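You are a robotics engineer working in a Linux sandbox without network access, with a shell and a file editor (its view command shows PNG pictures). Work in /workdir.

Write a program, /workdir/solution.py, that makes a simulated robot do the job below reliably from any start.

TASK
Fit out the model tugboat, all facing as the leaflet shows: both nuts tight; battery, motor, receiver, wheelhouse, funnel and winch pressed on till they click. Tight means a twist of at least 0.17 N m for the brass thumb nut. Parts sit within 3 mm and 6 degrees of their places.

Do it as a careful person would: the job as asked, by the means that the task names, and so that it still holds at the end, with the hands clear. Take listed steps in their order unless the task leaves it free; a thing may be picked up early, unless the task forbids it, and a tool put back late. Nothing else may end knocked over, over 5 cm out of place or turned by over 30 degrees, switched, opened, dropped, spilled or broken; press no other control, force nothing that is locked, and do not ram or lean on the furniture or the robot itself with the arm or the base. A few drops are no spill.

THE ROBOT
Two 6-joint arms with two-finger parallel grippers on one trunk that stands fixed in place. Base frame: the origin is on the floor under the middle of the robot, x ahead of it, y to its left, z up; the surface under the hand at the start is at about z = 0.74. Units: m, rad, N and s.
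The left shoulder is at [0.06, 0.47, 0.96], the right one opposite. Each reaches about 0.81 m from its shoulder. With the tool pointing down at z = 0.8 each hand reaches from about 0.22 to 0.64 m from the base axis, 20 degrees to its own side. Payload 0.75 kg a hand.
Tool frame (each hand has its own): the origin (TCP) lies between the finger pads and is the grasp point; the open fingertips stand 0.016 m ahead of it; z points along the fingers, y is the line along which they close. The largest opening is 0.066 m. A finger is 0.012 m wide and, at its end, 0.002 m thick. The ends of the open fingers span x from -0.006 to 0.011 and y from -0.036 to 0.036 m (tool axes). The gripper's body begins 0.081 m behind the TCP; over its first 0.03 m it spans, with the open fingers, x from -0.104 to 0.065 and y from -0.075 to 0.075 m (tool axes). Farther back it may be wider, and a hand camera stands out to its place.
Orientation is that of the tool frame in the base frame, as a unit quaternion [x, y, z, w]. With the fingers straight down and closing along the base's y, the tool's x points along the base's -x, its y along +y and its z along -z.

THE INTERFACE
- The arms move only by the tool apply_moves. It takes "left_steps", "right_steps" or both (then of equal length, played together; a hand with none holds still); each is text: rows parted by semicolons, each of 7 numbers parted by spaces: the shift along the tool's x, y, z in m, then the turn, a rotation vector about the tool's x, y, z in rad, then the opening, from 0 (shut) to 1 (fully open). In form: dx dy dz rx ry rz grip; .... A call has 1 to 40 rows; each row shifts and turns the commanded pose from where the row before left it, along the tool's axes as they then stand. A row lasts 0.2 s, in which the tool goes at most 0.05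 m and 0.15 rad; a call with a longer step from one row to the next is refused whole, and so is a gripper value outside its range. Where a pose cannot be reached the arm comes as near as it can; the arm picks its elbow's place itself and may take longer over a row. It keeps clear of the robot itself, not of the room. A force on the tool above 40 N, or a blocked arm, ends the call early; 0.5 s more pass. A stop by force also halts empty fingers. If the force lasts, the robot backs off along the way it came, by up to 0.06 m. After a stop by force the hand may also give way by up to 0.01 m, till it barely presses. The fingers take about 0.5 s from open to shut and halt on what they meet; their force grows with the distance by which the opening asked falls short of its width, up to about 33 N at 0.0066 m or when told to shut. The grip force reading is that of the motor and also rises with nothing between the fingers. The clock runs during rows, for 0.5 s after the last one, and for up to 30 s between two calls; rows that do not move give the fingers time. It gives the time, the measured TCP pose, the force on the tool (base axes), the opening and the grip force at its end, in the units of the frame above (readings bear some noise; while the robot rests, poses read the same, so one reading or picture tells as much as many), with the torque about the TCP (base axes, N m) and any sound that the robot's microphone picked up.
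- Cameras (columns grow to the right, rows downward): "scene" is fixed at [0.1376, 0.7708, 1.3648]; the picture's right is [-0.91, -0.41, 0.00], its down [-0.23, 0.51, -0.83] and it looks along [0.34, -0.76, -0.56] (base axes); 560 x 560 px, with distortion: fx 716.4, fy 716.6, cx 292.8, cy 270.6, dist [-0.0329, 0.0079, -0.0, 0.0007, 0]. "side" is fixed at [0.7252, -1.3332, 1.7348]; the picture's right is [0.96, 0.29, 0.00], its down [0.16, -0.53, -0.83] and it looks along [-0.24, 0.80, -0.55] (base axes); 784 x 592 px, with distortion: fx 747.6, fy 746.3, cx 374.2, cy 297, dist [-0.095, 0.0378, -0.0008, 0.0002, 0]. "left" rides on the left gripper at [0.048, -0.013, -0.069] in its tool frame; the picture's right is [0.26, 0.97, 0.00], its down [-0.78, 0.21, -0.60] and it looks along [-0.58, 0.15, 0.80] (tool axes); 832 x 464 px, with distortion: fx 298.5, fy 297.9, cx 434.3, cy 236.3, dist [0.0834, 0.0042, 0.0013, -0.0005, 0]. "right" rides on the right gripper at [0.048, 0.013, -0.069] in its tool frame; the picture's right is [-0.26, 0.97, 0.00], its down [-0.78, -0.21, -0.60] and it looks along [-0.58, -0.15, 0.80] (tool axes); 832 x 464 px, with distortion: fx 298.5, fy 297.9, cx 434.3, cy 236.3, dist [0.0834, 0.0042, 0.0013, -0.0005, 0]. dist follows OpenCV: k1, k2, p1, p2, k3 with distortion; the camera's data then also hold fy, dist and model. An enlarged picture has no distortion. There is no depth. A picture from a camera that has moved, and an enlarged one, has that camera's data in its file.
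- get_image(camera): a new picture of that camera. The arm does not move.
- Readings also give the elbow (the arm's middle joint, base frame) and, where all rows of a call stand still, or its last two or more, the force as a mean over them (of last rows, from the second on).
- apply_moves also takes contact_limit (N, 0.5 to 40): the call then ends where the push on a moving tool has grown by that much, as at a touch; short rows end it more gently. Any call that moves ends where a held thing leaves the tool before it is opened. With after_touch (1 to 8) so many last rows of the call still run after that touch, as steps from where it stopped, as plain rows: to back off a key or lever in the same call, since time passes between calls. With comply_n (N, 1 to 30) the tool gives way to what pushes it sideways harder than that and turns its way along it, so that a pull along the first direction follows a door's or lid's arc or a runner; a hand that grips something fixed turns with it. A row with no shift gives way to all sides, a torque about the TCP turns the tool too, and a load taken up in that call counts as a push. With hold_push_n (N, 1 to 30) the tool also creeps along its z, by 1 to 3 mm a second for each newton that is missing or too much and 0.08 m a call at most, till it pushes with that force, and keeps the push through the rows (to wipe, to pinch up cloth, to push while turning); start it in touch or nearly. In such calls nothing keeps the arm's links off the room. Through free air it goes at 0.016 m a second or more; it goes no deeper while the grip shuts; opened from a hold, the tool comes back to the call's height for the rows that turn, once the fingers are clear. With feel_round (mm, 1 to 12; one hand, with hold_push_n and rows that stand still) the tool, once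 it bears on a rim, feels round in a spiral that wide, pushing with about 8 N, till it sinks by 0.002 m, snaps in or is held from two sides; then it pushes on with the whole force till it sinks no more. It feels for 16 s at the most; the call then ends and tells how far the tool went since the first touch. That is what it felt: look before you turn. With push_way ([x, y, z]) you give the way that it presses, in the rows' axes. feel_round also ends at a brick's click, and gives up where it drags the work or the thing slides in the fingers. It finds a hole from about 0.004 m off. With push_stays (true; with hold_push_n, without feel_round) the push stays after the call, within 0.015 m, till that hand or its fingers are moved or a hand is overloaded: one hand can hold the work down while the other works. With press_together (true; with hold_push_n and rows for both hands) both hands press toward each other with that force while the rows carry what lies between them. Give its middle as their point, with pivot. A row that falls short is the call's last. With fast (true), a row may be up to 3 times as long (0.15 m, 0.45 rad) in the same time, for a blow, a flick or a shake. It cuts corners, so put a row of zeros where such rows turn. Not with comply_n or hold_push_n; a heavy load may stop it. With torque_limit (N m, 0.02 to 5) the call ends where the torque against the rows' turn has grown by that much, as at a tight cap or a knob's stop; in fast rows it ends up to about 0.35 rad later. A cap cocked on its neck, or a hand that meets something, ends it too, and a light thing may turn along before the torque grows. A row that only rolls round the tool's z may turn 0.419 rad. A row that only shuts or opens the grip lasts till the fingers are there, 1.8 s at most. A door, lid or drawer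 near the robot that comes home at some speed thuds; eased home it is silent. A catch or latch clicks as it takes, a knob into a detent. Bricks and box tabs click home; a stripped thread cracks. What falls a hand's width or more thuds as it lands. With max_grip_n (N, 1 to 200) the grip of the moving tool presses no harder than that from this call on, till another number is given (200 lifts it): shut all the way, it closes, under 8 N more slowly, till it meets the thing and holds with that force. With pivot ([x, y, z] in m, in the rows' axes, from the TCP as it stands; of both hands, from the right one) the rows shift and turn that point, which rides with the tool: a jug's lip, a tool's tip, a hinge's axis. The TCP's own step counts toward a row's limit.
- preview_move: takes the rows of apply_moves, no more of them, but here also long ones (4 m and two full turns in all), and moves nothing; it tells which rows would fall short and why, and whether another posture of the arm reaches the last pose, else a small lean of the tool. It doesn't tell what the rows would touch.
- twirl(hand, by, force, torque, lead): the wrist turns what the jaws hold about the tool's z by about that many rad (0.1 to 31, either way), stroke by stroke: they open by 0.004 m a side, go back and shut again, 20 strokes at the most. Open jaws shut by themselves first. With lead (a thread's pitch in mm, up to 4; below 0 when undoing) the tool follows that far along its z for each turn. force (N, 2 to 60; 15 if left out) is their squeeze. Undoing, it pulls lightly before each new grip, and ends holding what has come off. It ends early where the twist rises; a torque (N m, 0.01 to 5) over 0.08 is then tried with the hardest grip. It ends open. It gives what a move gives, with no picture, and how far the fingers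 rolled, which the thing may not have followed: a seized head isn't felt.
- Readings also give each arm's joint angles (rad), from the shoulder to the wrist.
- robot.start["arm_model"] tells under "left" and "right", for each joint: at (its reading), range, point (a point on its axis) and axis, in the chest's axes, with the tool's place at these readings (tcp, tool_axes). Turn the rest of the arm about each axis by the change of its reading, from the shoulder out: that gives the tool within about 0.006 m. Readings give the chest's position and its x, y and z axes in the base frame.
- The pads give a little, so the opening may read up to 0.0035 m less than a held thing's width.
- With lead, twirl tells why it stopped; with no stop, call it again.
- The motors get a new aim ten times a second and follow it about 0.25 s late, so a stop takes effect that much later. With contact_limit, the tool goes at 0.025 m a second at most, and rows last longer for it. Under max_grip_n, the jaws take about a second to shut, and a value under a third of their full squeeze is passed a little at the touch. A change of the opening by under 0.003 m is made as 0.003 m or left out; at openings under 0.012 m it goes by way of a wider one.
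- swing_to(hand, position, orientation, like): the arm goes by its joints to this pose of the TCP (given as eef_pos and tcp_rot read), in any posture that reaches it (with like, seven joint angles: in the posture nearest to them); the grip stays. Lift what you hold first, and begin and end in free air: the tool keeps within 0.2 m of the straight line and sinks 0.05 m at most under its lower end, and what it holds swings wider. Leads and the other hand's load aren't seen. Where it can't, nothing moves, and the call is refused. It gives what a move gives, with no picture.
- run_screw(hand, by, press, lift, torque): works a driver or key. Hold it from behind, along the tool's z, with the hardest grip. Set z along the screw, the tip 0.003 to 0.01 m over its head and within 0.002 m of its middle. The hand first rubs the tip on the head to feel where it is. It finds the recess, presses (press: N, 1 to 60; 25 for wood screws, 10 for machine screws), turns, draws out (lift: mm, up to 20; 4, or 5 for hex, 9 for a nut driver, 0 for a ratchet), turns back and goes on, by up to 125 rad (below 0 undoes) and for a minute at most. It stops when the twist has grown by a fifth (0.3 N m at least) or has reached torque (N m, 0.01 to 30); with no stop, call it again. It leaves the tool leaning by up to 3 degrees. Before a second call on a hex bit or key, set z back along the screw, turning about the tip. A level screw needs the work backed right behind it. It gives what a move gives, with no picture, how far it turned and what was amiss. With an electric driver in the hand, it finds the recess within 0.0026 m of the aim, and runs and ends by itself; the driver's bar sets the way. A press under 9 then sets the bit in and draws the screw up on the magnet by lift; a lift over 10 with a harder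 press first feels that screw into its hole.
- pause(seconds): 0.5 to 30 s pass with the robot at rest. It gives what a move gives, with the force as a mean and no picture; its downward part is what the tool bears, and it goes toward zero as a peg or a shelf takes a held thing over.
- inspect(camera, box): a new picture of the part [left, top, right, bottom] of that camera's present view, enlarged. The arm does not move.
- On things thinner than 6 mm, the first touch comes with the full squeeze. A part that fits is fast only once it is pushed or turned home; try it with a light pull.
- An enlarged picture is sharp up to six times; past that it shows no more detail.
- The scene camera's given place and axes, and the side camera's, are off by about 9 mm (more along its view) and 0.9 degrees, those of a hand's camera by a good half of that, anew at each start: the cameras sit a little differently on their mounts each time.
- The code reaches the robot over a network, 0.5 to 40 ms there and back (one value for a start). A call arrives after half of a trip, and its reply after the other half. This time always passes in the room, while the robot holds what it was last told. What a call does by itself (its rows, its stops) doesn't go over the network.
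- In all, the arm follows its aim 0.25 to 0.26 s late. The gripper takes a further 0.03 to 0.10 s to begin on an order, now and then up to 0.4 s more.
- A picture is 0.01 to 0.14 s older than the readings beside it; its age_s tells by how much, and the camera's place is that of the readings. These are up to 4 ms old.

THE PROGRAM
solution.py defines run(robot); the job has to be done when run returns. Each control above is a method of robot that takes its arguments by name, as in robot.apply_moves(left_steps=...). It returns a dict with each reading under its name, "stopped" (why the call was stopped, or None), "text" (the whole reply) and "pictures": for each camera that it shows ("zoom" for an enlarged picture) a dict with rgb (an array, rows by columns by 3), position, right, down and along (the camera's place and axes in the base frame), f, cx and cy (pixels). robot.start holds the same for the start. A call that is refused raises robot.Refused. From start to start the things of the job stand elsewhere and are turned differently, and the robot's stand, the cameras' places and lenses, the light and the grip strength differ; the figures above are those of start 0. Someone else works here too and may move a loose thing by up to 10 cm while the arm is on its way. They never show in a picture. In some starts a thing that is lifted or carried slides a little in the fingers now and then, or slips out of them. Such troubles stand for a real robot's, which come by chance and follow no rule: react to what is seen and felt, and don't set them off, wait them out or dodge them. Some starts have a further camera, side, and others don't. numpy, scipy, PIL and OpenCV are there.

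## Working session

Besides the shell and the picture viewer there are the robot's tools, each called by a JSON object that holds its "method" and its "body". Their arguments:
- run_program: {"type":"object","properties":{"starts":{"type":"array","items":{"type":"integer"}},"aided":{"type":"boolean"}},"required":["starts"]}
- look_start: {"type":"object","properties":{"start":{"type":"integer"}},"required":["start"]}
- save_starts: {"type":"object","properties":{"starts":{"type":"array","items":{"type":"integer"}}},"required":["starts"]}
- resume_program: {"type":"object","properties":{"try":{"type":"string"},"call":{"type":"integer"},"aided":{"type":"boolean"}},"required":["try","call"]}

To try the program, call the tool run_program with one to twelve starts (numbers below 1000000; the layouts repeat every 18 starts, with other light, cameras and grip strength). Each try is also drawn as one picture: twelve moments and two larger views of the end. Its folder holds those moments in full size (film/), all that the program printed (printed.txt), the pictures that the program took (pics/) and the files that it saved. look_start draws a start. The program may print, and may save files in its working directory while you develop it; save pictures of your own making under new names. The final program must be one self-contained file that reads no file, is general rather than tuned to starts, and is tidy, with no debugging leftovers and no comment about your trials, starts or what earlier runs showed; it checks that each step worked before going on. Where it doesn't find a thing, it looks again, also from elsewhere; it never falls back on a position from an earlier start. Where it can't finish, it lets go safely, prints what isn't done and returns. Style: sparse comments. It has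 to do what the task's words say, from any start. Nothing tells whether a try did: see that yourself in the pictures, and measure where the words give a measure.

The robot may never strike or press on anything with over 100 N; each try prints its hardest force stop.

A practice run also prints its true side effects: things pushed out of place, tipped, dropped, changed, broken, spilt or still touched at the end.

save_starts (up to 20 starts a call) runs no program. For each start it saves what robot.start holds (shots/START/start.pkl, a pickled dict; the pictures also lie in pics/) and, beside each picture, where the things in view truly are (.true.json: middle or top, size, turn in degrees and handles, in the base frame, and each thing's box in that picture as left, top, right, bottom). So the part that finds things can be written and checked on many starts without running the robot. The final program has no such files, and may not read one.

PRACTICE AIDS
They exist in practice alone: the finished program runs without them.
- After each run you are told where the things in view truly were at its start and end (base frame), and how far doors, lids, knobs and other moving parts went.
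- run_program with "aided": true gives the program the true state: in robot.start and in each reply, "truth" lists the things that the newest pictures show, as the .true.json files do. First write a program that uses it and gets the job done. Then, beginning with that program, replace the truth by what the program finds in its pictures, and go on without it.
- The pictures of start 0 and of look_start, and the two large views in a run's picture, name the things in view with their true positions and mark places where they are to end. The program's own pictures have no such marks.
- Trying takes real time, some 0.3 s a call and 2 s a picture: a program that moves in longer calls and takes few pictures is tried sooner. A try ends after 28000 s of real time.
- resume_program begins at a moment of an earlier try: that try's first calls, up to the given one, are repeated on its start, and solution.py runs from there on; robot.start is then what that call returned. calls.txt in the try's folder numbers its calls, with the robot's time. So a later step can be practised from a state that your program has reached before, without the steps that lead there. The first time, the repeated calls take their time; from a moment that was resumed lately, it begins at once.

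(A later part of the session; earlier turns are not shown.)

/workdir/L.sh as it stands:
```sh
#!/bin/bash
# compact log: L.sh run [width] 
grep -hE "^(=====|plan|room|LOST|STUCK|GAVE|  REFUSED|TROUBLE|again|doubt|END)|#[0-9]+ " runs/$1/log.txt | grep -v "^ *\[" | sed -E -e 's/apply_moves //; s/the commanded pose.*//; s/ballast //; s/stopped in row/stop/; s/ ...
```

{"method": "run_program", "body": {"starts": [18,19,20,21,22,23,24,25,26,27,28,29], "aided": true}}

```text
start 18: the program ran to its end; ended at 1776 s after 744 calls; force stops 1, the hardest at 40 N; side effects: none; picture: runs/042_start18/film.png
truly, at the start (base frame, m): open tugboat hull middle [0.473, 0.038, 0.788], turned -96.0 degrees; green tugboat deck middle [0.31, 0.04, 0.754], turned -94.0 degrees; blue rudder servo middle [0.564, -0.173, 0.754], turned 40.0 degrees; ballast bar middle [0.611, -0.144, 0.748], turned -109.0 degrees; ballast bar middle [0.428, -0.24, 0.748], turned 72.0 degrees; yellow battery pack middle [0.283, 0.266, 0.754], turned 176.0 degrees; drive motor middle [0.604, 0.227, 0.755], turned 147.0 degrees; red radio receiver middle [0.525, 0.272, 0.748], turned 34.0 degrees; brass thumb nut middle [0.47, -0.18, 0.748], turned 79.0 degrees; brass thumb nut middle [0.254, -0.175, 0.748], turned 144.0 degrees; white wheelhouse middle [0.377, 0.324, 0.762], turned -44.0 degrees; orange funnel middle [0.591, -0.271, 0.761], turned 119.0 degrees; towing winch middle [0.536, -0.232, 0.753], turned 12.0 degrees; capstan drum middle [0.443, -0.39, 0.778], turned -90.0 degrees
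truly, at the end (base frame, m): open tugboat hull middle [0.371, 0.054, 0.788], turned -86.0 degrees; green tugboat deck middle [0.371, 0.055, 0.836], turned -86.0 degrees; blue rudder servo middle [0.398, -0.044, 0.792], turned -86.0 degrees; ballast bar middle [0.404, 0.08, 0.786], turned -86.0 degrees; ballast bar middle [0.336, 0.075, 0.786], turned -86.0 degrees; yellow battery pack middle [0.369, 0.087, 0.793], turned -86.0 degrees; drive motor middle [0.375, 0.006, 0.793], turned -86.0 degrees; red radio receiver middle [0.366, 0.141, 0.786], turned 94.0 degrees; brass thumb nut middle [0.38, -0.075, 0.834], turned -116.0 degrees; brass thumb nut middle [0.364, 0.174, 0.834], turned 132.0 degrees; white wheelhouse middle [0.368, 0.101, 0.866], turned -86.0 degrees; orange funnel middle [0.372, 0.047, 0.865], turned -163.0 degrees; towing winch middle [0.375, 0.001, 0.857], turned 94.0 degrees; brass crown nut middle [0.313, -0.58, 0.748], turned 90.0 degrees; capstan drum middle [0.443, -0.39, 0.778], turned -90.0 degrees; planked capstan base middle [0.453, -0.55, 0.798], turned -90.0 degrees
undone []

start 19: the program ran to its end; ended at 1979 s after 841 calls; force stops 0; side effects: none; picture: runs/042_start19/film.png
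truly, at the start (base frame, m): open tugboat hull middle [0.462, 0.078, 0.788], turned -91.0 degrees; green tugboat deck middle [0.281, 0.068, 0.754], turned -91.0 degrees; blue rudder servo middle [0.715, -0.284, 0.754], turned -17.0 degrees; ballast bar middle [0.569, 0.021, 0.748], turned 86.0 degrees; ballast bar middle [0.585, -0.12, 0.748], turned -122.0 degrees; yellow battery pack middle [0.33, 0.319, 0.754], turned 71.0 degrees; drive motor middle [0.439, 0.293, 0.755], turned -103.0 degrees; red radio receiver middle [0.611, 0.111, 0.748], turned 9.0 degrees; brass thumb nut middle [0.627, -0.216, 0.748], turned -80.0 degrees; brass thumb nut middle [0.362, -0.268, 0.748], turned -23.0 degrees; white wheelhouse middle [0.572, 0.319, 0.762], turned 18.0 degrees; orange funnel middle [0.409, -0.175, 0.761], turned -108.0 degrees; towing winch middle [0.54, -0.221, 0.753], turned 11.0 degrees; capstan drum middle [0.443, -0.39, 0.778], turned -90.0 degrees
truly, at the end (base frame, m): open tugboat hull middle [0.382, 0.084, 0.788], turned -87.0 degrees; green tugboat deck middle [0.382, 0.083, 0.836], turned -87.0 degrees; blue rudder servo middle [0.407, -0.014, 0.792], turned -87.0 degrees; ballast bar middle [0.347, 0.106, 0.786], turned 93.0 degrees; ballast bar middle [0.415, 0.109, 0.786], turned 93.0 degrees; yellow battery pack middle [0.38, 0.116, 0.793], turned -87.0 degrees; drive motor middle [0.384, 0.036, 0.793], turned -87.0 degrees; red radio receiver middle [0.377, 0.17, 0.786], turned -87.0 degrees; brass thumb nut middle [0.376, 0.204, 0.834], turned -148.0 degrees; brass thumb nut middle [0.389, -0.045, 0.834], turned 31.0 degrees; white wheelhouse middle [0.38, 0.13, 0.866], turned -87.0 degrees; orange funnel middle [0.383, 0.076,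 0.865], turned -42.0 degrees; towing winch middle [0.385, 0.03, 0.857], turned 93.0 degrees; brass crown nut middle [0.313, -0.58, 0.748], turned 90.0 degrees; capstan drum middle [0.443, -0.39, 0.778], turned -90.0 degrees; planked capstan base middle [0.453, -0.55, 0.798], turned -90.0 degrees
undone []

start 20: the program ran to its end; ended at 1083 s after 519 calls; force stops 0; side effects: none; picture: runs/042_start20/film.png
truly, at the start (base frame, m): open tugboat hull middle [0.519, 0.167, 0.788], turned -88.0 degrees; green tugboat deck middle [0.357, 0.159, 0.754], turned -88.0 degrees; blue rudder servo middle [0.523, -0.207, 0.754], turned -27.0 degrees; ballast bar middle [0.591, -0.237, 0.748], turned -35.0 degrees; ballast bar middle [0.63, 0.138, 0.748], turned 61.0 degrees; yellow battery pack middle [0.614, 0.386, 0.754], turned -76.0 degrees; drive motor middle [0.49, 0.41, 0.755], turned -5.0 degrees; red radio receiver middle [0.659, 0.218, 0.748], turned 153.0 degrees; brass thumb nut middle [0.663, -0.062, 0.748], turned -127.0 degrees; brass thumb nut middle [0.405, -0.087, 0.748], turned -17.0 degrees; white wheelhouse middle [0.349, 0.406, 0.762], turned 152.0 degrees; orange funnel middle [0.641, 0.078, 0.761], turned -70.0 degrees; towing winch middle [0.383, -0.238, 0.753], turned -174.0 degrees; capstan drum middle [0.493, -0.29, 0.778], turned -90.0 degrees
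truly, at the end (base frame, m): open tugboat hull middle [0.364, 0.171, 0.788], turned -85.0 degrees; green tugboat deck middle [0.364, 0.165, 0.85], turned -90.0 degrees; blue rudder servo middle [0.392, 0.074, 0.792], turned -85.0 degrees; ballast bar middle [0.329, 0.192, 0.786], turned -85.0 degrees; ballast bar middle [0.396, 0.197, 0.786], turned 95.0 degrees; yellow battery pack middle [0.362, 0.204, 0.793], turned -85.0 degrees; drive motor middle [0.368, 0.123, 0.793], turned -85.0 degrees; red radio receiver middle [0.357, 0.258, 0.786], turned -85.0 degrees; brass thumb nut middle [0.663, -0.062, 0.748], turned -127.0 degrees; brass thumb nut middle [0.405, -0.087, 0.748], turned -17.0 degrees; white wheelhouse middle [0.349, 0.406, 0.762], turned 152.0 degrees; orange funnel middle [0.641, 0.078, 0.761], turned -70.0 degrees; towing winch middle [0.383, -0.238, 0.753], turned -174.0 degrees; brass crown nut middle [0.363, -0.48, 0.748], turned 90.0 degrees; capstan bar middle [0.398, -0.675, 0.757], turned -88.0 degrees; capstan bar middle [0.44, -0.675, 0.757], turned -93.0 degrees
GAVE UP the thumb nut could not be fitted: the hull is not to be found
undone ['thumb nut', 'wheelhouse', 'funnel', 'winch']

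start 21: the program ran to its end; ended at 1992 s after 818 calls; force stops 0; side effects: none; picture: runs/042_start21/film.png
truly, at the start (base frame, m): open tugboat hull middle [0.468, 0.161, 0.788], turned -90.0 degrees; green tugboat deck middle [0.299, 0.108, 0.754], turned 85.0 degrees; blue rudder servo middle [0.638, 0.065, 0.754], turned -110.0 degrees; ballast bar middle [0.412, -0.048, 0.748], turned -86.0 degrees; ballast bar middle [0.632, -0.06, 0.748], turned 33.0 degrees; yellow battery pack middle [0.531, 0.362, 0.754], turned 7.0 degrees; drive motor middle [0.569, 0.27, 0.755], turned -96.0 degrees; red radio receiver middle [0.593, 0.02, 0.748], turned -72.0 degrees; brass thumb nut middle [0.527, -0.199, 0.748], turned -48.0 degrees; brass thumb nut middle [0.322, -0.16, 0.748], turned 84.0 degrees; white wheelhouse middle [0.319, 0.332, 0.762], turned -64.0 degrees; orange funnel middle [0.501, -0.112, 0.761], turned 6.0 degrees; towing winch middle [0.459, -0.038, 0.753], turned 62.0 degrees; capstan drum middle [0.443, -0.29, 0.778], turned -90.0 degrees; planked capstan base middle [0.453, -0.45, 0.798], turned -90.0 degrees
truly, at the end (base frame, m): open tugboat hull middle [0.365, 0.162, 0.788], turned -85.0 degrees; green tugboat deck middle [0.366, 0.161, 0.836], turned -85.0 degrees; blue rudder servo middle [0.394, 0.064, 0.792], turned -85.0 degrees; ballast bar middle [0.33, 0.182, 0.786], turned -85.0 degrees; ballast bar middle [0.397, 0.188, 0.786], turned 95.0 degrees; yellow battery pack middle [0.363, 0.194, 0.793], turned -85.0 degrees; drive motor middle [0.37, 0.114, 0.793], turned -85.0 degrees; red radio receiver middle [0.358, 0.248, 0.786], turned -85.0 degrees; brass thumb nut middle [0.377,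 0.033, 0.834], turned -42.0 degrees; brass thumb nut middle [0.355, 0.282, 0.834], turned 164.0 degrees; white wheelhouse middle [0.361, 0.207, 0.866], turned -85.0 degrees; orange funnel middle [0.366, 0.153, 0.865], turned -95.0 degrees; towing winch middle [0.371, 0.108, 0.857], turned -84.0 degrees; brass crown nut middle [0.313, -0.48, 0.748], turned 90.0 degrees; planked capstan base middle [0.453, -0.45, 0.798], turned -90.0 degrees; capstan bar middle [0.348, -0.675, 0.757], turned -88.0 degrees
undone []

start 22: the program ran to its end; ended at 1710 s after 734 calls; force stops 0; side effects: none; picture: runs/042_start22/film.png
truly, at the start (base frame, m): open tugboat hull middle [0.483, 0.145, 0.788], turned -89.0 degrees; green tugboat deck middle [0.314, 0.12, 0.754], turned -96.0 degrees; blue rudder servo middle [0.577, -0.004, 0.754], turned -99.0 degrees; ballast bar middle [0.495, -0.081, 0.748], turned -131.0 degrees; ballast bar middle [0.59, 0.069, 0.748], turned -133.0 degrees; yellow battery pack middle [0.486, 0.38, 0.754], turned -109.0 degrees; drive motor middle [0.591, 0.203, 0.755], turned 117.0 degrees; red radio receiver middle [0.422, 0.349, 0.748], turned 94.0 degrees; brass thumb nut middle [0.306, -0.163, 0.748], turned -49.0 degrees; brass thumb nut middle [0.592, -0.123, 0.748], turned 141.0 degrees; white wheelhouse middle [0.299, 0.364, 0.762], turned -95.0 degrees; orange funnel middle [0.591, -0.066, 0.761], turned -119.0 degrees; towing winch middle [0.567, -0.245, 0.753], turned -166.0 degrees; capstan drum middle [0.443, -0.29, 0.778], turned -90.0 degrees; planked capstan base middle [0.453, -0.45, 0.798], turned -90.0 degrees; brass crown nut middle [0.313, -0.48, 0.748], turned 90.0 degrees
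truly, at the end (base frame, m): open tugboat hull middle [0.38, 0.153, 0.788], turned -82.0 degrees; green tugboat deck middle [0.366, 0.154, 0.844], turned -89.0 degrees; blue rudder servo middle [0.413, 0.057, 0.792], turned -82.0 degrees; ballast bar middle [0.343, 0.172, 0.786], turned 98.0 degrees; ballast bar middle [0.41, 0.181, 0.786], turned -83.0 degrees; yellow battery pack middle [0.376, 0.185, 0.793], turned -82.0 degrees; drive motor middle [0.386, 0.106, 0.793], turned -82.0 degrees; red radio receiver middle [0.368, 0.239, 0.786], turned -82.0 degrees; brass thumb nut middle [0.304, -0.168, 0.748], turned -51.0 degrees; brass thumb nut middle [0.364, 0.273, 0.836], turned -55.0 degrees; white wheelhouse middle [0.299, 0.364, 0.762], turned -95.0 degrees; orange funnel middle [0.591, -0.066, 0.761], turned -119.0 degrees; towing winch middle [0.567, -0.245, 0.753], turned -166.0 degrees; brass crown nut middle [0.313, -0.48, 0.748], turned 90.0 degrees; planked capstan base middle [0.453, -0.45, 0.798], turned -90.0 degrees; capstan bar middle [0.348, -0.675, 0.757], turned -88.0 degrees
GAVE UP the thumb nut could not be fitted: no grasp on the thumb nut leads on
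undone ['thumb nut', 'wheelhouse', 'funnel', 'winch']

start 23: the program ran to its end; ended at 3013 s after 1243 calls; force stops 1, the hardest at 40 N; side effects: none; picture: runs/042_start23/film.png
truly, at the start (base frame, m): open tugboat hull middle [0.474, 0.096, 0.788], turned -94.0 degrees; green tugboat deck middle [0.299, 0.121, 0.754], turned -90.0 degrees; blue rudder servo middle [0.365, -0.274, 0.754], turned -8.0 degrees; ballast bar middle [0.617, -0.105, 0.748], turned 56.0 degrees; ballast bar middle [0.584, -0.02, 0.748], turned -73.0 degrees; yellow battery pack middle [0.607, 0.152, 0.754], turned -121.0 degrees; drive motor middle [0.524, 0.364, 0.755], turned -67.0 degrees; red radio receiver middle [0.615, 0.331, 0.748], turned -11.0 degrees; brass thumb nut middle [0.563, -0.231, 0.748], turned -55.0 degrees; brass thumb nut middle [0.335, -0.135, 0.748], turned -30.0 degrees; white wheelhouse middle [0.391, 0.352, 0.762], turned -69.0 degrees; orange funnel middle [0.269, -0.159, 0.761], turned 133.0 degrees; towing winch middle [0.518, -0.132, 0.753], turned 74.0 degrees; capstan drum middle [0.443, -0.34, 0.778], turned -90.0 degrees
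truly, at the end (base frame, m): open tugboat hull middle [0.332, 0.097, 0.788], turned -82.0 degrees; green tugboat deck middle [0.331, 0.098, 0.836], turned -82.0 degrees; blue rudder servo middle [0.366, 0.001, 0.792], turned -82.0 degrees; ballast bar middle [0.362, 0.125, 0.786], turned 98.0 degrees; ballast bar middle [0.295, 0.115, 0.786], turned -82.0 degrees; yellow battery pack middle [0.327, 0.129, 0.793], turned -82.0 degrees; drive motor middle [0.339, 0.05, 0.793], turned -82.0 degrees; red radio receiver middle [0.319, 0.183, 0.786], turned 98.0 degrees; brass thumb nut middle [0.35, -0.031, 0.834], turned -171.0 degrees; brass thumb nut middle [0.314, 0.216, 0.836], turned 10.0 degrees; white wheelhouse middle [0.325, 0.144, 0.866], turned -82.0 degrees; orange funnel middle [0.332, 0.09, 0.865], turned 35.0 degrees; towing winch middle [0.339, 0.045, 0.857], turned 98.0 degrees; brass crown nut middle [0.313, -0.53, 0.748], turned 90.0 degrees; planked capstan base middle [0.453, -0.5, 0.798], turned -90.0 degrees; capstan drum middle [0.443, -0.34, 0.778], turned -90.0 degrees
undone []

start 24: the program ran to its end; ended at 1852 s after 772 calls; force stops 0; side effects: none; picture: runs/042_start24/film.png
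truly, at the start (base frame, m): open tugboat hull middle [0.451, 0.183, 0.788], turned 89.0 degrees; green tugboat deck middle [0.301, 0.185, 0.754], turned -92.0 degrees; blue rudder servo middle [0.563, -0.081, 0.754], turned 61.0 degrees; ballast bar middle [0.462, -0.142, 0.748], turned 9.0 degrees; ballast bar middle [0.541, -0.026, 0.748], turned 56.0 degrees; yellow battery pack middle [0.618, 0.174, 0.754], turned 78.0 degrees; drive motor middle [0.569, 0.258, 0.755], turned 30.0 degrees; red radio receiver middle [0.648, 0.427, 0.748], turned -126.0 degrees; brass thumb nut middle [0.502, -0.239, 0.748], turned 6.0 degrees; brass thumb nut middle [0.584, 0.114, 0.748], turned 172.0 degrees; white wheelhouse middle [0.273, 0.435, 0.762], turned -95.0 degrees; orange funnel middle [0.604, -0.011, 0.761], turned 98.0 degrees; towing winch middle [0.365, -0.076, 0.753], turned 96.0 degrees; capstan drum middle [0.443, -0.29, 0.778], turned -90.0 degrees
truly, at the end (base frame, m): open tugboat hull middle [0.438, 0.19, 0.788], turned 88.0 degrees; green tugboat deck middle [0.437, 0.19, 0.836], turned 88.0 degrees; blue rudder servo middle [0.422, 0.29, 0.792], turned 88.0 degrees; ballast bar middle [0.403, 0.168, 0.786], turned 87.0 degrees; ballast bar middle [0.471, 0.165, 0.786], turned 88.0 degrees; yellow battery pack middle [0.436, 0.157, 0.793], turned 88.0 degrees; drive motor middle [0.44, 0.237, 0.793], turned 88.0 degrees; red radio receiver middle [0.434, 0.103, 0.786], turned 88.0 degrees; brass thumb nut middle [0.433, 0.069, 0.834], turned 163.0 degrees; brass thumb nut middle [0.443, 0.319, 0.834], turned -1.0 degrees; white wheelhouse middle [0.435, 0.144, 0.866], turned 88.0 degrees; orange funnel middle [0.437, 0.198, 0.865], turned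 141.0 degrees; towing winch middle [0.439, 0.244, 0.857], turned 88.0 degrees; brass crown nut middle [0.313, -0.48, 0.748], turned 90.0 degrees; planked capstan base middle [0.453, -0.45, 0.798], turned -90.0 degrees; capstan bar middle [0.348, -0.675, 0.757], turned -88.0 degrees
undone []

start 25: the program did not end by itself; ended at 125 s after 51 calls; force stops 0; side effects: none; picture: runs/042_start25/film.png
truly, at the start (base frame, m): open tugboat hull middle [0.534, 0.239, 0.788], turned 84.0 degrees; green tugboat deck middle [0.311, 0.162, 0.754], turned -90.0 degrees; blue rudder servo middle [0.509, -0.255, 0.754], turned -79.0 degrees; ballast bar middle [0.502, -0.117, 0.748], turned 2.0 degrees; ballast bar middle [0.416, 0.189, 0.748], turned 117.0 degrees; yellow battery pack middle [0.415, 0.339, 0.754], turned -120.0 degrees; drive motor middle [0.507, 0.452, 0.755], turned 59.0 degrees; red radio receiver middle [0.244, 0.375, 0.748], turned 143.0 degrees; brass thumb nut middle [0.451, -0.014, 0.748], turned 142.0 degrees; brass thumb nut middle [0.576, 0.029, 0.748], turned 145.0 degrees; white wheelhouse middle [0.352, 0.421, 0.762], turned -110.0 degrees; orange funnel middle [0.409, 0.041, 0.761], turned 59.0 degrees; towing winch middle [0.302, -0.097, 0.753], turned -101.0 degrees; capstan drum middle [0.443, -0.29, 0.778], turned -90.0 degrees; tugboat leaflet middle [0.741, 0.087, 0.873], turned -95.0 degrees
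truly, at the end (base frame, m): open tugboat hull middle [0.534, 0.239, 0.788], turned 84.0 degrees; green tugboat deck middle [0.311, 0.162, 0.754], turned -90.0 degrees; blue rudder servo middle [0.509, -0.255, 0.754], turned -79.0 degrees; ballast bar middle [0.502, -0.117, 0.748], turned 2.0 degrees; ballast bar middle [0.416, 0.189, 0.748], turned 117.0 degrees; yellow battery pack middle [0.415, 0.339, 0.754], turned -120.0 degrees; drive motor middle [0.507, 0.452, 0.755], turned 59.0 degrees; red radio receiver middle [0.244, 0.375, 0.748], turned 143.0 degrees; brass thumb nut middle [0.451, -0.014, 0.748], turned 142.0 degrees; brass thumb nut middle [0.576, 0.029, 0.748], turned 145.0 degrees; white wheelhouse middle [0.352, 0.421, 0.762], turned -110.0 degrees; orange funnel middle [0.409, 0.041, 0.761], turned 59.0 degrees; towing winch middle [0.302, -0.097, 0.753], turned -101.0 degrees; brass crown nut middle [0.313, -0.48, 0.748], turned 90.0 degrees; tugboat leaflet middle [0.741, 0.087, 0.873], turned -95.0 degrees; planked capstan base middle [0.453, -0.45, 0.798], turned -90.0 degrees

start 26: the program did not end by itself; ended at 114 s after 47 calls; force stops 0; side effects: none; picture: runs/042_start26/film.png
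truly, at the start (base frame, m): open tugboat hull middle [0.476, 0.198, 0.788], turned -97.0 degrees; green tugboat deck middle [0.314, 0.127, 0.754], turned -88.0 degrees; blue rudder servo middle [0.34, -0.093, 0.754], turned 9.0 degrees; ballast bar middle [0.455, 0.001, 0.748], turned 14.0 degrees; ballast bar middle [0.35, -0.176, 0.748], turned 59.0 degrees; yellow battery pack middle [0.55, 0.413, 0.754], turned -42.0 degrees; drive motor middle [0.611, 0.062, 0.755], turned 175.0 degrees; red radio receiver middle [0.362, 0.418, 0.748], turned 43.0 degrees; brass thumb nut middle [0.435, -0.104, 0.748], turned -127.0 degrees; brass thumb nut middle [0.59, -0.18, 0.748], turned -145.0 degrees; white wheelhouse middle [0.294, 0.348, 0.762], turned 66.0 degrees; orange funnel middle [0.62, -0.02, 0.761], turned -111.0 degrees; towing winch middle [0.445, -0.049, 0.753], turned -57.0 degrees; capstan drum middle [0.443, -0.29, 0.778], turned -90.0 degrees; planked capstan base middle [0.453, -0.45, 0.798], turned -90.0 degrees; brass crown nut middle [0.313, -0.48, 0.748], turned 90.0 degrees
truly, at the end (base frame, m): open tugboat hull middle [0.476, 0.198, 0.788], turned -97.0 degrees; green tugboat deck middle [0.314, 0.127, 0.754], turned -88.0 degrees; blue rudder servo middle [0.34, -0.093, 0.754], turned 9.0 degrees; ballast bar middle [0.455, 0.001, 0.748], turned 14.0 degrees; ballast bar middle [0.35, -0.176, 0.748], turned 59.0 degrees; yellow battery pack middle [0.55, 0.413, 0.754], turned -42.0 degrees; drive motor middle [0.611, 0.062, 0.755], turned 175.0 degrees; red radio receiver middle [0.362, 0.418, 0.748], turned 43.0 degrees; brass thumb nut middle [0.435, -0.104, 0.748], turned -127.0 degrees; brass thumb nut middle [0.59, -0.18,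 0.748], turned -145.0 degrees; white wheelhouse middle [0.294, 0.348, 0.762], turned 66.0 degrees; orange funnel middle [0.62, -0.02, 0.761], turned -111.0 degrees; towing winch middle [0.445, -0.049, 0.753], turned -57.0 degrees; brass crown nut middle [0.313, -0.48, 0.748], turned 90.0 degrees; tugboat leaflet middle [0.77, 0.172, 0.873], turned -88.0 degrees; capstan bar middle [0.348, -0.675, 0.757], turned -88.0 degrees

start 27: the program did not end by itself; ended at 106 s after 46 calls; force stops 0; side effects: none; picture: runs/042_start27/film.png
truly, at the start (base frame, m): open tugboat hull middle [0.47, -0.06, 0.788], turned -91.0 degrees; green tugboat deck middle [0.296, -0.069, 0.754], turned -88.0 degrees; blue rudder servo middle [0.283, -0.298, 0.754], turned 17.0 degrees; ballast bar middle [0.449, -0.301, 0.748], turned 49.0 degrees; ballast bar middle [0.349, -0.351, 0.748], turned 159.0 degrees; yellow battery pack middle [0.372, 0.206, 0.754], turned 106.0 degrees; drive motor middle [0.463, 0.168, 0.755], turned -158.0 degrees; red radio receiver middle [0.272, 0.192, 0.748], turned -170.0 degrees; brass thumb nut middle [0.454, -0.404, 0.748], turned 151.0 degrees; brass thumb nut middle [0.6, -0.292, 0.748], turned -151.0 degrees; white wheelhouse middle [0.598, 0.023, 0.762], turned -84.0 degrees; orange funnel middle [0.286, -0.411, 0.761], turned 67.0 degrees; towing winch middle [0.621, -0.137, 0.753], turned -159.0 degrees; capstan drum middle [0.443, -0.49, 0.778], turned -90.0 degrees; planked capstan base middle [0.453, -0.65, 0.798], turned -90.0 degrees; brass crown nut middle [0.313, -0.68, 0.748], turned 90.0 degrees
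truly, at the end (base frame, m): open tugboat hull middle [0.47, -0.06, 0.788], turned -91.0 degrees; green tugboat deck middle [0.296, -0.069, 0.754], turned -88.0 degrees; blue rudder servo middle [0.283, -0.298, 0.754], turned 17.0 degrees; ballast bar middle [0.449, -0.301, 0.748], turned 49.0 degrees; ballast bar middle [0.349, -0.351, 0.748], turned 159.0 degrees; yellow battery pack middle [0.372, 0.206, 0.754], turned 106.0 degrees; drive motor middle [0.463, 0.168, 0.755], turned -158.0 degrees; red radio receiver middle [0.272, 0.192, 0.748], turned -170.0 degrees; brass thumb nut middle [0.454, -0.404, 0.748], turned 151.0 degrees; brass thumb nut middle [0.6, -0.292, 0.748], turned -151.0 degrees; white wheelhouse middle [0.598, 0.023, 0.762], turned -84.0 degrees; orange funnel middle [0.286, -0.411, 0.761], turned 67.0 degrees; towing winch middle [0.621, -0.137, 0.753], turned -159.0 degrees; tugboat leaflet middle [0.772, -0.025, 0.873], turned -87.0 degrees; capstan drum middle [0.443, -0.49, 0.778], turned -90.0 degrees

start 28: the program ran to its end; ended at 1811 s after 774 calls; force stops 0; side effects: none; picture: runs/042_start28/film.png
truly, at the start (base frame, m): open tugboat hull middle [0.455, 0.152, 0.788], turned -88.0 degrees; green tugboat deck middle [0.29, 0.181, 0.754], turned -90.0 degrees; blue rudder servo middle [0.313, -0.032, 0.754], turned -65.0 degrees; ballast bar middle [0.584, 0.06, 0.748], turned -15.0 degrees; ballast bar middle [0.463, -0.089, 0.748], turned -67.0 degrees; yellow battery pack middle [0.422, 0.355, 0.754], turned 173.0 degrees; drive motor middle [0.562, 0.374, 0.755], turned 89.0 degrees; red radio receiver middle [0.553, 0.236, 0.748], turned 16.0 degrees; brass thumb nut middle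 [0.366, -0.136, 0.748], turned -109.0 degrees; brass thumb nut middle [0.559, -0.026, 0.748], turned 146.0 degrees; white wheelhouse middle [0.37, 0.418, 0.762], turned 1.0 degrees; orange funnel middle [0.623, -0.101, 0.761], turned -48.0 degrees; towing winch middle [0.577, -0.166, 0.753], turned 24.0 degrees; capstan drum middle [0.443, -0.29, 0.778], turned -90.0 degrees
truly, at the end (base frame, m): open tugboat hull middle [0.385, 0.159, 0.788], turned -84.0 degrees; green tugboat deck middle [0.386, 0.159, 0.836], turned -83.0 degrees; blue rudder servo middle [0.416, 0.062, 0.792], turned -84.0 degrees; ballast bar middle [0.416, 0.186, 0.786], turned 96.0 degrees; ballast bar middle [0.349, 0.179, 0.786], turned -84.0 degrees; yellow battery pack middle [0.381, 0.192, 0.793], turned -84.0 degrees; drive motor middle [0.391, 0.112, 0.793], turned -84.0 degrees; red radio receiver middle [0.375, 0.245, 0.786], turned 96.0 degrees; brass thumb nut middle [0.4, 0.031, 0.834], turned -102.0 degrees; brass thumb nut middle [0.372, 0.279, 0.834], turned -116.0 degrees; white wheelhouse middle [0.381, 0.205, 0.866], turned -83.0 degrees; orange funnel middle [0.387, 0.151, 0.865], turned -77.0 degrees; towing winch middle [0.392, 0.106, 0.857], turned 97.0 degrees; brass crown nut middle [0.313, -0.48, 0.748], turned 90.0 degrees; capstan bar middle [0.348, -0.675, 0.757], turned -88.0 degrees; planked capstan base middle [0.453, -0.45, 0.798], turned -90.0 degrees
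undone []

start 29: the program did not end by itself; ended at 86 s after 44 calls; force stops 0; side effects: none; picture: runs/042_start29/film.png
truly, at the start (base frame, m): open tugboat hull middle [0.453, 0.032, 0.788], turned -86.0 degrees; green tugboat deck middle [0.288, 0.078, 0.754], turned -88.0 degrees; blue rudder servo middle [0.279, -0.219, 0.754], turned 12.0 degrees; ballast bar middle [0.626, -0.293, 0.748], turned -156.0 degrees; ballast bar middle [0.421, -0.233, 0.748], turned 50.0 degrees; yellow battery pack middle [0.61, 0.107, 0.754], turned 1.0 degrees; drive motor middle [0.53, 0.244, 0.755], turned 10.0 degrees; red radio receiver middle [0.426, 0.281, 0.748], turned 156.0 degrees; brass thumb nut middle [0.355, -0.229, 0.748], turned 143.0 degrees; brass thumb nut middle [0.485, -0.277, 0.748], turned -141.0 degrees; white wheelhouse middle [0.306, 0.348, 0.762], turned -83.0 degrees; orange funnel middle [0.559, -0.138, 0.761], turned 176.0 degrees; towing winch middle [0.562, 0.184, 0.753], turned -150.0 degrees; capstan drum middle [0.443, -0.39, 0.778], turned -90.0 degrees
truly, at the end (base frame, m): open tugboat hull middle [0.453, 0.032, 0.788], turned -86.0 degrees; green tugboat deck middle [0.288, 0.078, 0.754], turned -88.0 degrees; blue rudder servo middle [0.279, -0.219, 0.754], turned 12.0 degrees; ballast bar middle [0.626, -0.293, 0.748], turned -156.0 degrees; ballast bar middle [0.421, -0.233, 0.748], turned 50.0 degrees; yellow battery pack middle [0.61, 0.107, 0.754], turned 1.0 degrees; drive motor middle [0.53, 0.244, 0.755], turned 10.0 degrees; red radio receiver middle [0.426, 0.281, 0.748], turned 156.0 degrees; brass thumb nut middle [0.355, -0.229, 0.748], turned 143.0 degrees; brass thumb nut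 middle [0.485, -0.277, 0.748], turned -141.0 degrees; white wheelhouse middle [0.306, 0.348, 0.762], turned -83.0 degrees; orange funnel middle [0.559, -0.138, 0.761], turned 176.0 degrees; towing winch middle [0.562, 0.184, 0.753], turned -150.0 degrees; capstan drum middle [0.443, -0.39, 0.778], turned -90.0 degrees; brass crown nut middle [0.313, -0.58, 0.748], turned 90.0 degrees; planked capstan base middle [0.453, -0.55, 0.798], turned -90.0 degrees
```

```bash
cd /workdir; for k in 25 26 27 29; do echo "## $k"; tail -n 5 runs/042_start$k/printed.txt | cut -c1-300; tail -n 3 runs/042_start$k/log.txt | cut -c1-200; tail -n 2 runs/042_start$k/calls.txt | cut -c1-200; ls -la --time-style=full-iso runs/042_start$k | grep -E "log|found|printed"; done; free -m; nproc; cat /sys/fs/cgroup/memory.max /sys/fs/cgroup/memory.peak /sys/fs/cgroup/memory.events 2>/dev/null; dmesg 2>/dev/null | tail
```

```text
## 25
50 125.2 s apply_moves
51 125.2 s get_image
-rw-r--r--  1 agent agent       0 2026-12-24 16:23:05.942271172 +0000 log.txt
-rw-r--r--  1 agent agent       0 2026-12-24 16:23:05.039007796 +0000 printed.txt
## 26
46 114.0 s apply_moves
47 114.0 s get_image
-rw-r--r--  1 agent agent       0 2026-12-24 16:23:12.413884224 +0000 log.txt
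-rw-r--r--  1 agent agent       0 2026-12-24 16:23:11.433736774 +0000 printed.txt
## 27
45 106.4 s apply_moves
46 106.5 s get_image
-rw-r--r--  1 agent agent       0 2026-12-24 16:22:32.005882747 +0000 log.txt
-rw-r--r--  1 agent agent       0 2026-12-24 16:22:31.021882711 +0000 printed.txt
## 29
found rec77 thu70 bat70 thu69 ser63 win58 fun56 bal53 bal51 mot44 whe36 bat36 bat32 fun30
43 85.7 s apply_moves
44 85.7 s get_image
-rw-r--r--  1 agent agent      90 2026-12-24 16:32:00.065903509 +0000 log.txt
-rw-r--r--  1 agent agent       0 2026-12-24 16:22:33.248305320 +0000 printed.txt
               total        used        free      shared  buff/cache   available
Mem:            3984         347        3163          13         702        3636
Swap:              0           0           0
2
```

```bash
cd /workdir && for k in 18 19 20 21 22 23 24 28; do echo "## $k: $(tail -n 1 runs/042_start$k/log.txt)"; done; ./L.sh 042_start20
```

```text
## 18: undone [] t 2395
## 19: undone [] t 2637
## 20: undone ['thumb nut', 'wheelhouse', 'funnel', 'winch'] t 1534
## 21: undone [] t 2632
## 22: undone ['thumb nut', 'wheelhouse', 'funnel', 'winch'] t 2281
## 23: undone [] t 3974
## 24: undone [] t 2553
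## 28: undone [] t 2586
doubt [0.63 0.145 0.74 ] | 
 bar 55 t 739 | L 44 t0 c0.0 | room [-0.088 0. 0. ] -0.047 0.013 | L 5 t0 c0.0 | L 44 t-20 c2.3 | 
 bar 116 t 851 | R 14 t10 c0.7 | L 44 t5 c0.6 | #161 feel | the L : [-0.0024, 0.0015, -0.0039] | 
 battery 166 t 961 | L 56 t5 c0.2 | #188 p22 snap | 
 motor 191 t 998 | L 26 t0 c0.0 | #229 p22 snap | 
 servo 232 t 1058 | R 23 t0 c0.2 | L 12 t5 c0.4 | 
 receiver 284 t 1132 | L 32 t-20 c1.5 | #317 p22 snap | 
 deck 320 t 1172 | L 44 t0 c0.0 | #340 feel | the L : [-0.0035, 0.0026, 0.0002] | 
 thumb nut 345 t 1222 | room [-0.06 0. 0. ] 0.009 0.046 | L 44 t0 c0.0 | LOST the hull | again 0.3376739960000564 662 | again 0.3027756104078379 701 | again 0.3073753350165712 702 | STUCK the hull is not to be found | again 0.3350273769511478 650 | again 0.2942370686464984 706 | again 0.2985344773272043 706 | STUCK the hull is not to be found | again 0.3124965572045285 659 | again 0.2907479063188554 702 | again 0.29982941879228936 709 | STUCK the hull is not to be found | GAVE UP the thumb nut could not be fitted: the hull is not to be found | 
```

```bash
cd /workdir && awk '/===== deck/,/LOST the hull/' runs/042_start20/log.txt | cut -c1-260; ls runs/042_start20 | grep -E "o3[2-6]|_3[2-6]"
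```

```text
===== deck call 320 t 1172
plan deck left w 44 tilt 0 skew 0 cost 0.0 0.0
locate hull 0.74 564 [ 1.48 -0.16 -0.07 -0.03  0.23 -0.04]
locate deck 0.82 596 [ 1.26 -0.27  0.62  0.22  0.01 -0.  ]
   lower [-0.3  0.9 50.6] [0.1 0.4 0.1] 0.0 0.95
   lower [ 0.5  0.1 22.1] [0.3 0.1 0. ] 0.0 1.26
   lower [ 0.3 -0.2  9.9] [0.3 0.1 0. ] 0.0 1.16
   lower [0.5 1.  5.3] [-0.  -0.1  0. ] 0.0 0.82
   lower [0.1 1.5 0.9] [-0.   0.1  0. ] 0.0 1.2
shut 0.0433 0.044 [ 1.5   0.05 -0.72  0.04  0.02  0.04]
held deck 0.66 714 [ 0.14 -0.01 -0.42  0.17  0.   -0.01] slid 0.66 708 [ 0.15 -0.01 -0.45  0.17 -0.   -0.02]
onward 0.0 inf 0.06
held deck 0.73 708 [ 0.18 -0.03 -0.47  0.07 -0.04 -0.06] slid 0.73 715 [ 0.19 -0.03 -0.5   0.08 -0.04 -0.06]
== checkpoint over_335 call 335
   lower [-1.4  1.8 12.2] [0.8 0.8 0. ] 0.0 -0.5
   lower [ 0.9 -0.2  7.1] [ 0.1  0.2 -0. ] 0.0 -0.34
   lower [0.6 0.  4.1] [-0.1 -0.1 -0. ] 0.0 0.25
   lower [-0.3 -0.2  1.1] [ 0.2 -0.1 -0. ] 0.0 -0.37
at [ 0.1  -0.33 17.13 -0.22 -0.07  0.02] [-0.06 -0.05 -0.37]
at [ 0.22 -0.27  8.02 -0.3   0.01  0.09] [ 0.27 -0.34  0.12]
  #340 apply_moves {'hold_push_n': 5, 'feel_round': 4} | the left tool went since the first touch: [-0.0035, 0.0026, 0.0002]
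at [-2.59 -2.85  0.75 -0.77  0.36  0.24] [-1.8   0.15  5.23]
pressed 4 [428.7 170.  846.6] [ 7.87 -7.2   3.58]
locate deck 0.79 545 [-1.57 -3.    0.38 -0.01  0.06  0.29]
locate deck 0.84 554 [-3.13 -3.03  0.44  0.18 -0.23  0.27]
TRUE deck [-0.09 -1.   -0.    0.  ] tilt 0
== checkpoint done_345 call 345
===== thumb nut call 345 t 1222
room [-0.06  0.    0.  ] 0.009 0.046
plan deck left w 44 tilt 0 skew 0 cost 0.0 0.0
locate deck 0.86 651 [-3.37 -2.6   0.63  0.1   0.05  0.35]
   lower [ 3.1 -4.1 48.6] [-0.5 -0.5  0.3] 0.0 1.1
   lower [ 0.3 -1.9 34. ] [-0.8 -0.7  0.3] 0.0 1.14
   lower [-0.7 -0.9 14.5] [-0.6 -0.6  0. ] 0.0 1.31
   lower [ 0.1 -0.4  5.1] [-0.4 -0.4 -0.1] 0.0 1.25
   lower [0.5 0.9 2.3] [-0.4 -0.4 -0.1] 0.0 1.11
   lower [0.8 0.6 0.6] [-0.2 -0.3 -0.1] 0.0 1.1
shut 0.0433 0.044 [-0.41 -0.95 -0.47 -0.2  -0.17 -0.11]
   drag [-25.   0.   0.] [ 0.96 -0.66  7.08]
   drag [-37.8  -5.2  -0.5] [11.05 -5.56  3.86]
   drag [-16.7  -6.3  -0.5] [11.37 -2.87  4.22]
   drag [-7.6 -5.4 -0.7] [11.82 -0.81  5.34]
   drag [-6.5 -5.  -0.8] [12.69  0.26  5.05]
   drag [-1.7 -2.6 -0.7] [11.09  2.45  6.1 ]
locate deck 0.35 572 [-14.72 -10.72   3.08  -0.09  -0.22  -7.98]
LOST the hull is not where it was
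done_320.pkl
done_345.pkl
o326_lying.jpg
o333_held.jpg
o335_hover.jpg
o345_seated.jpg
o349_lying.jpg
over_335.pkl
```

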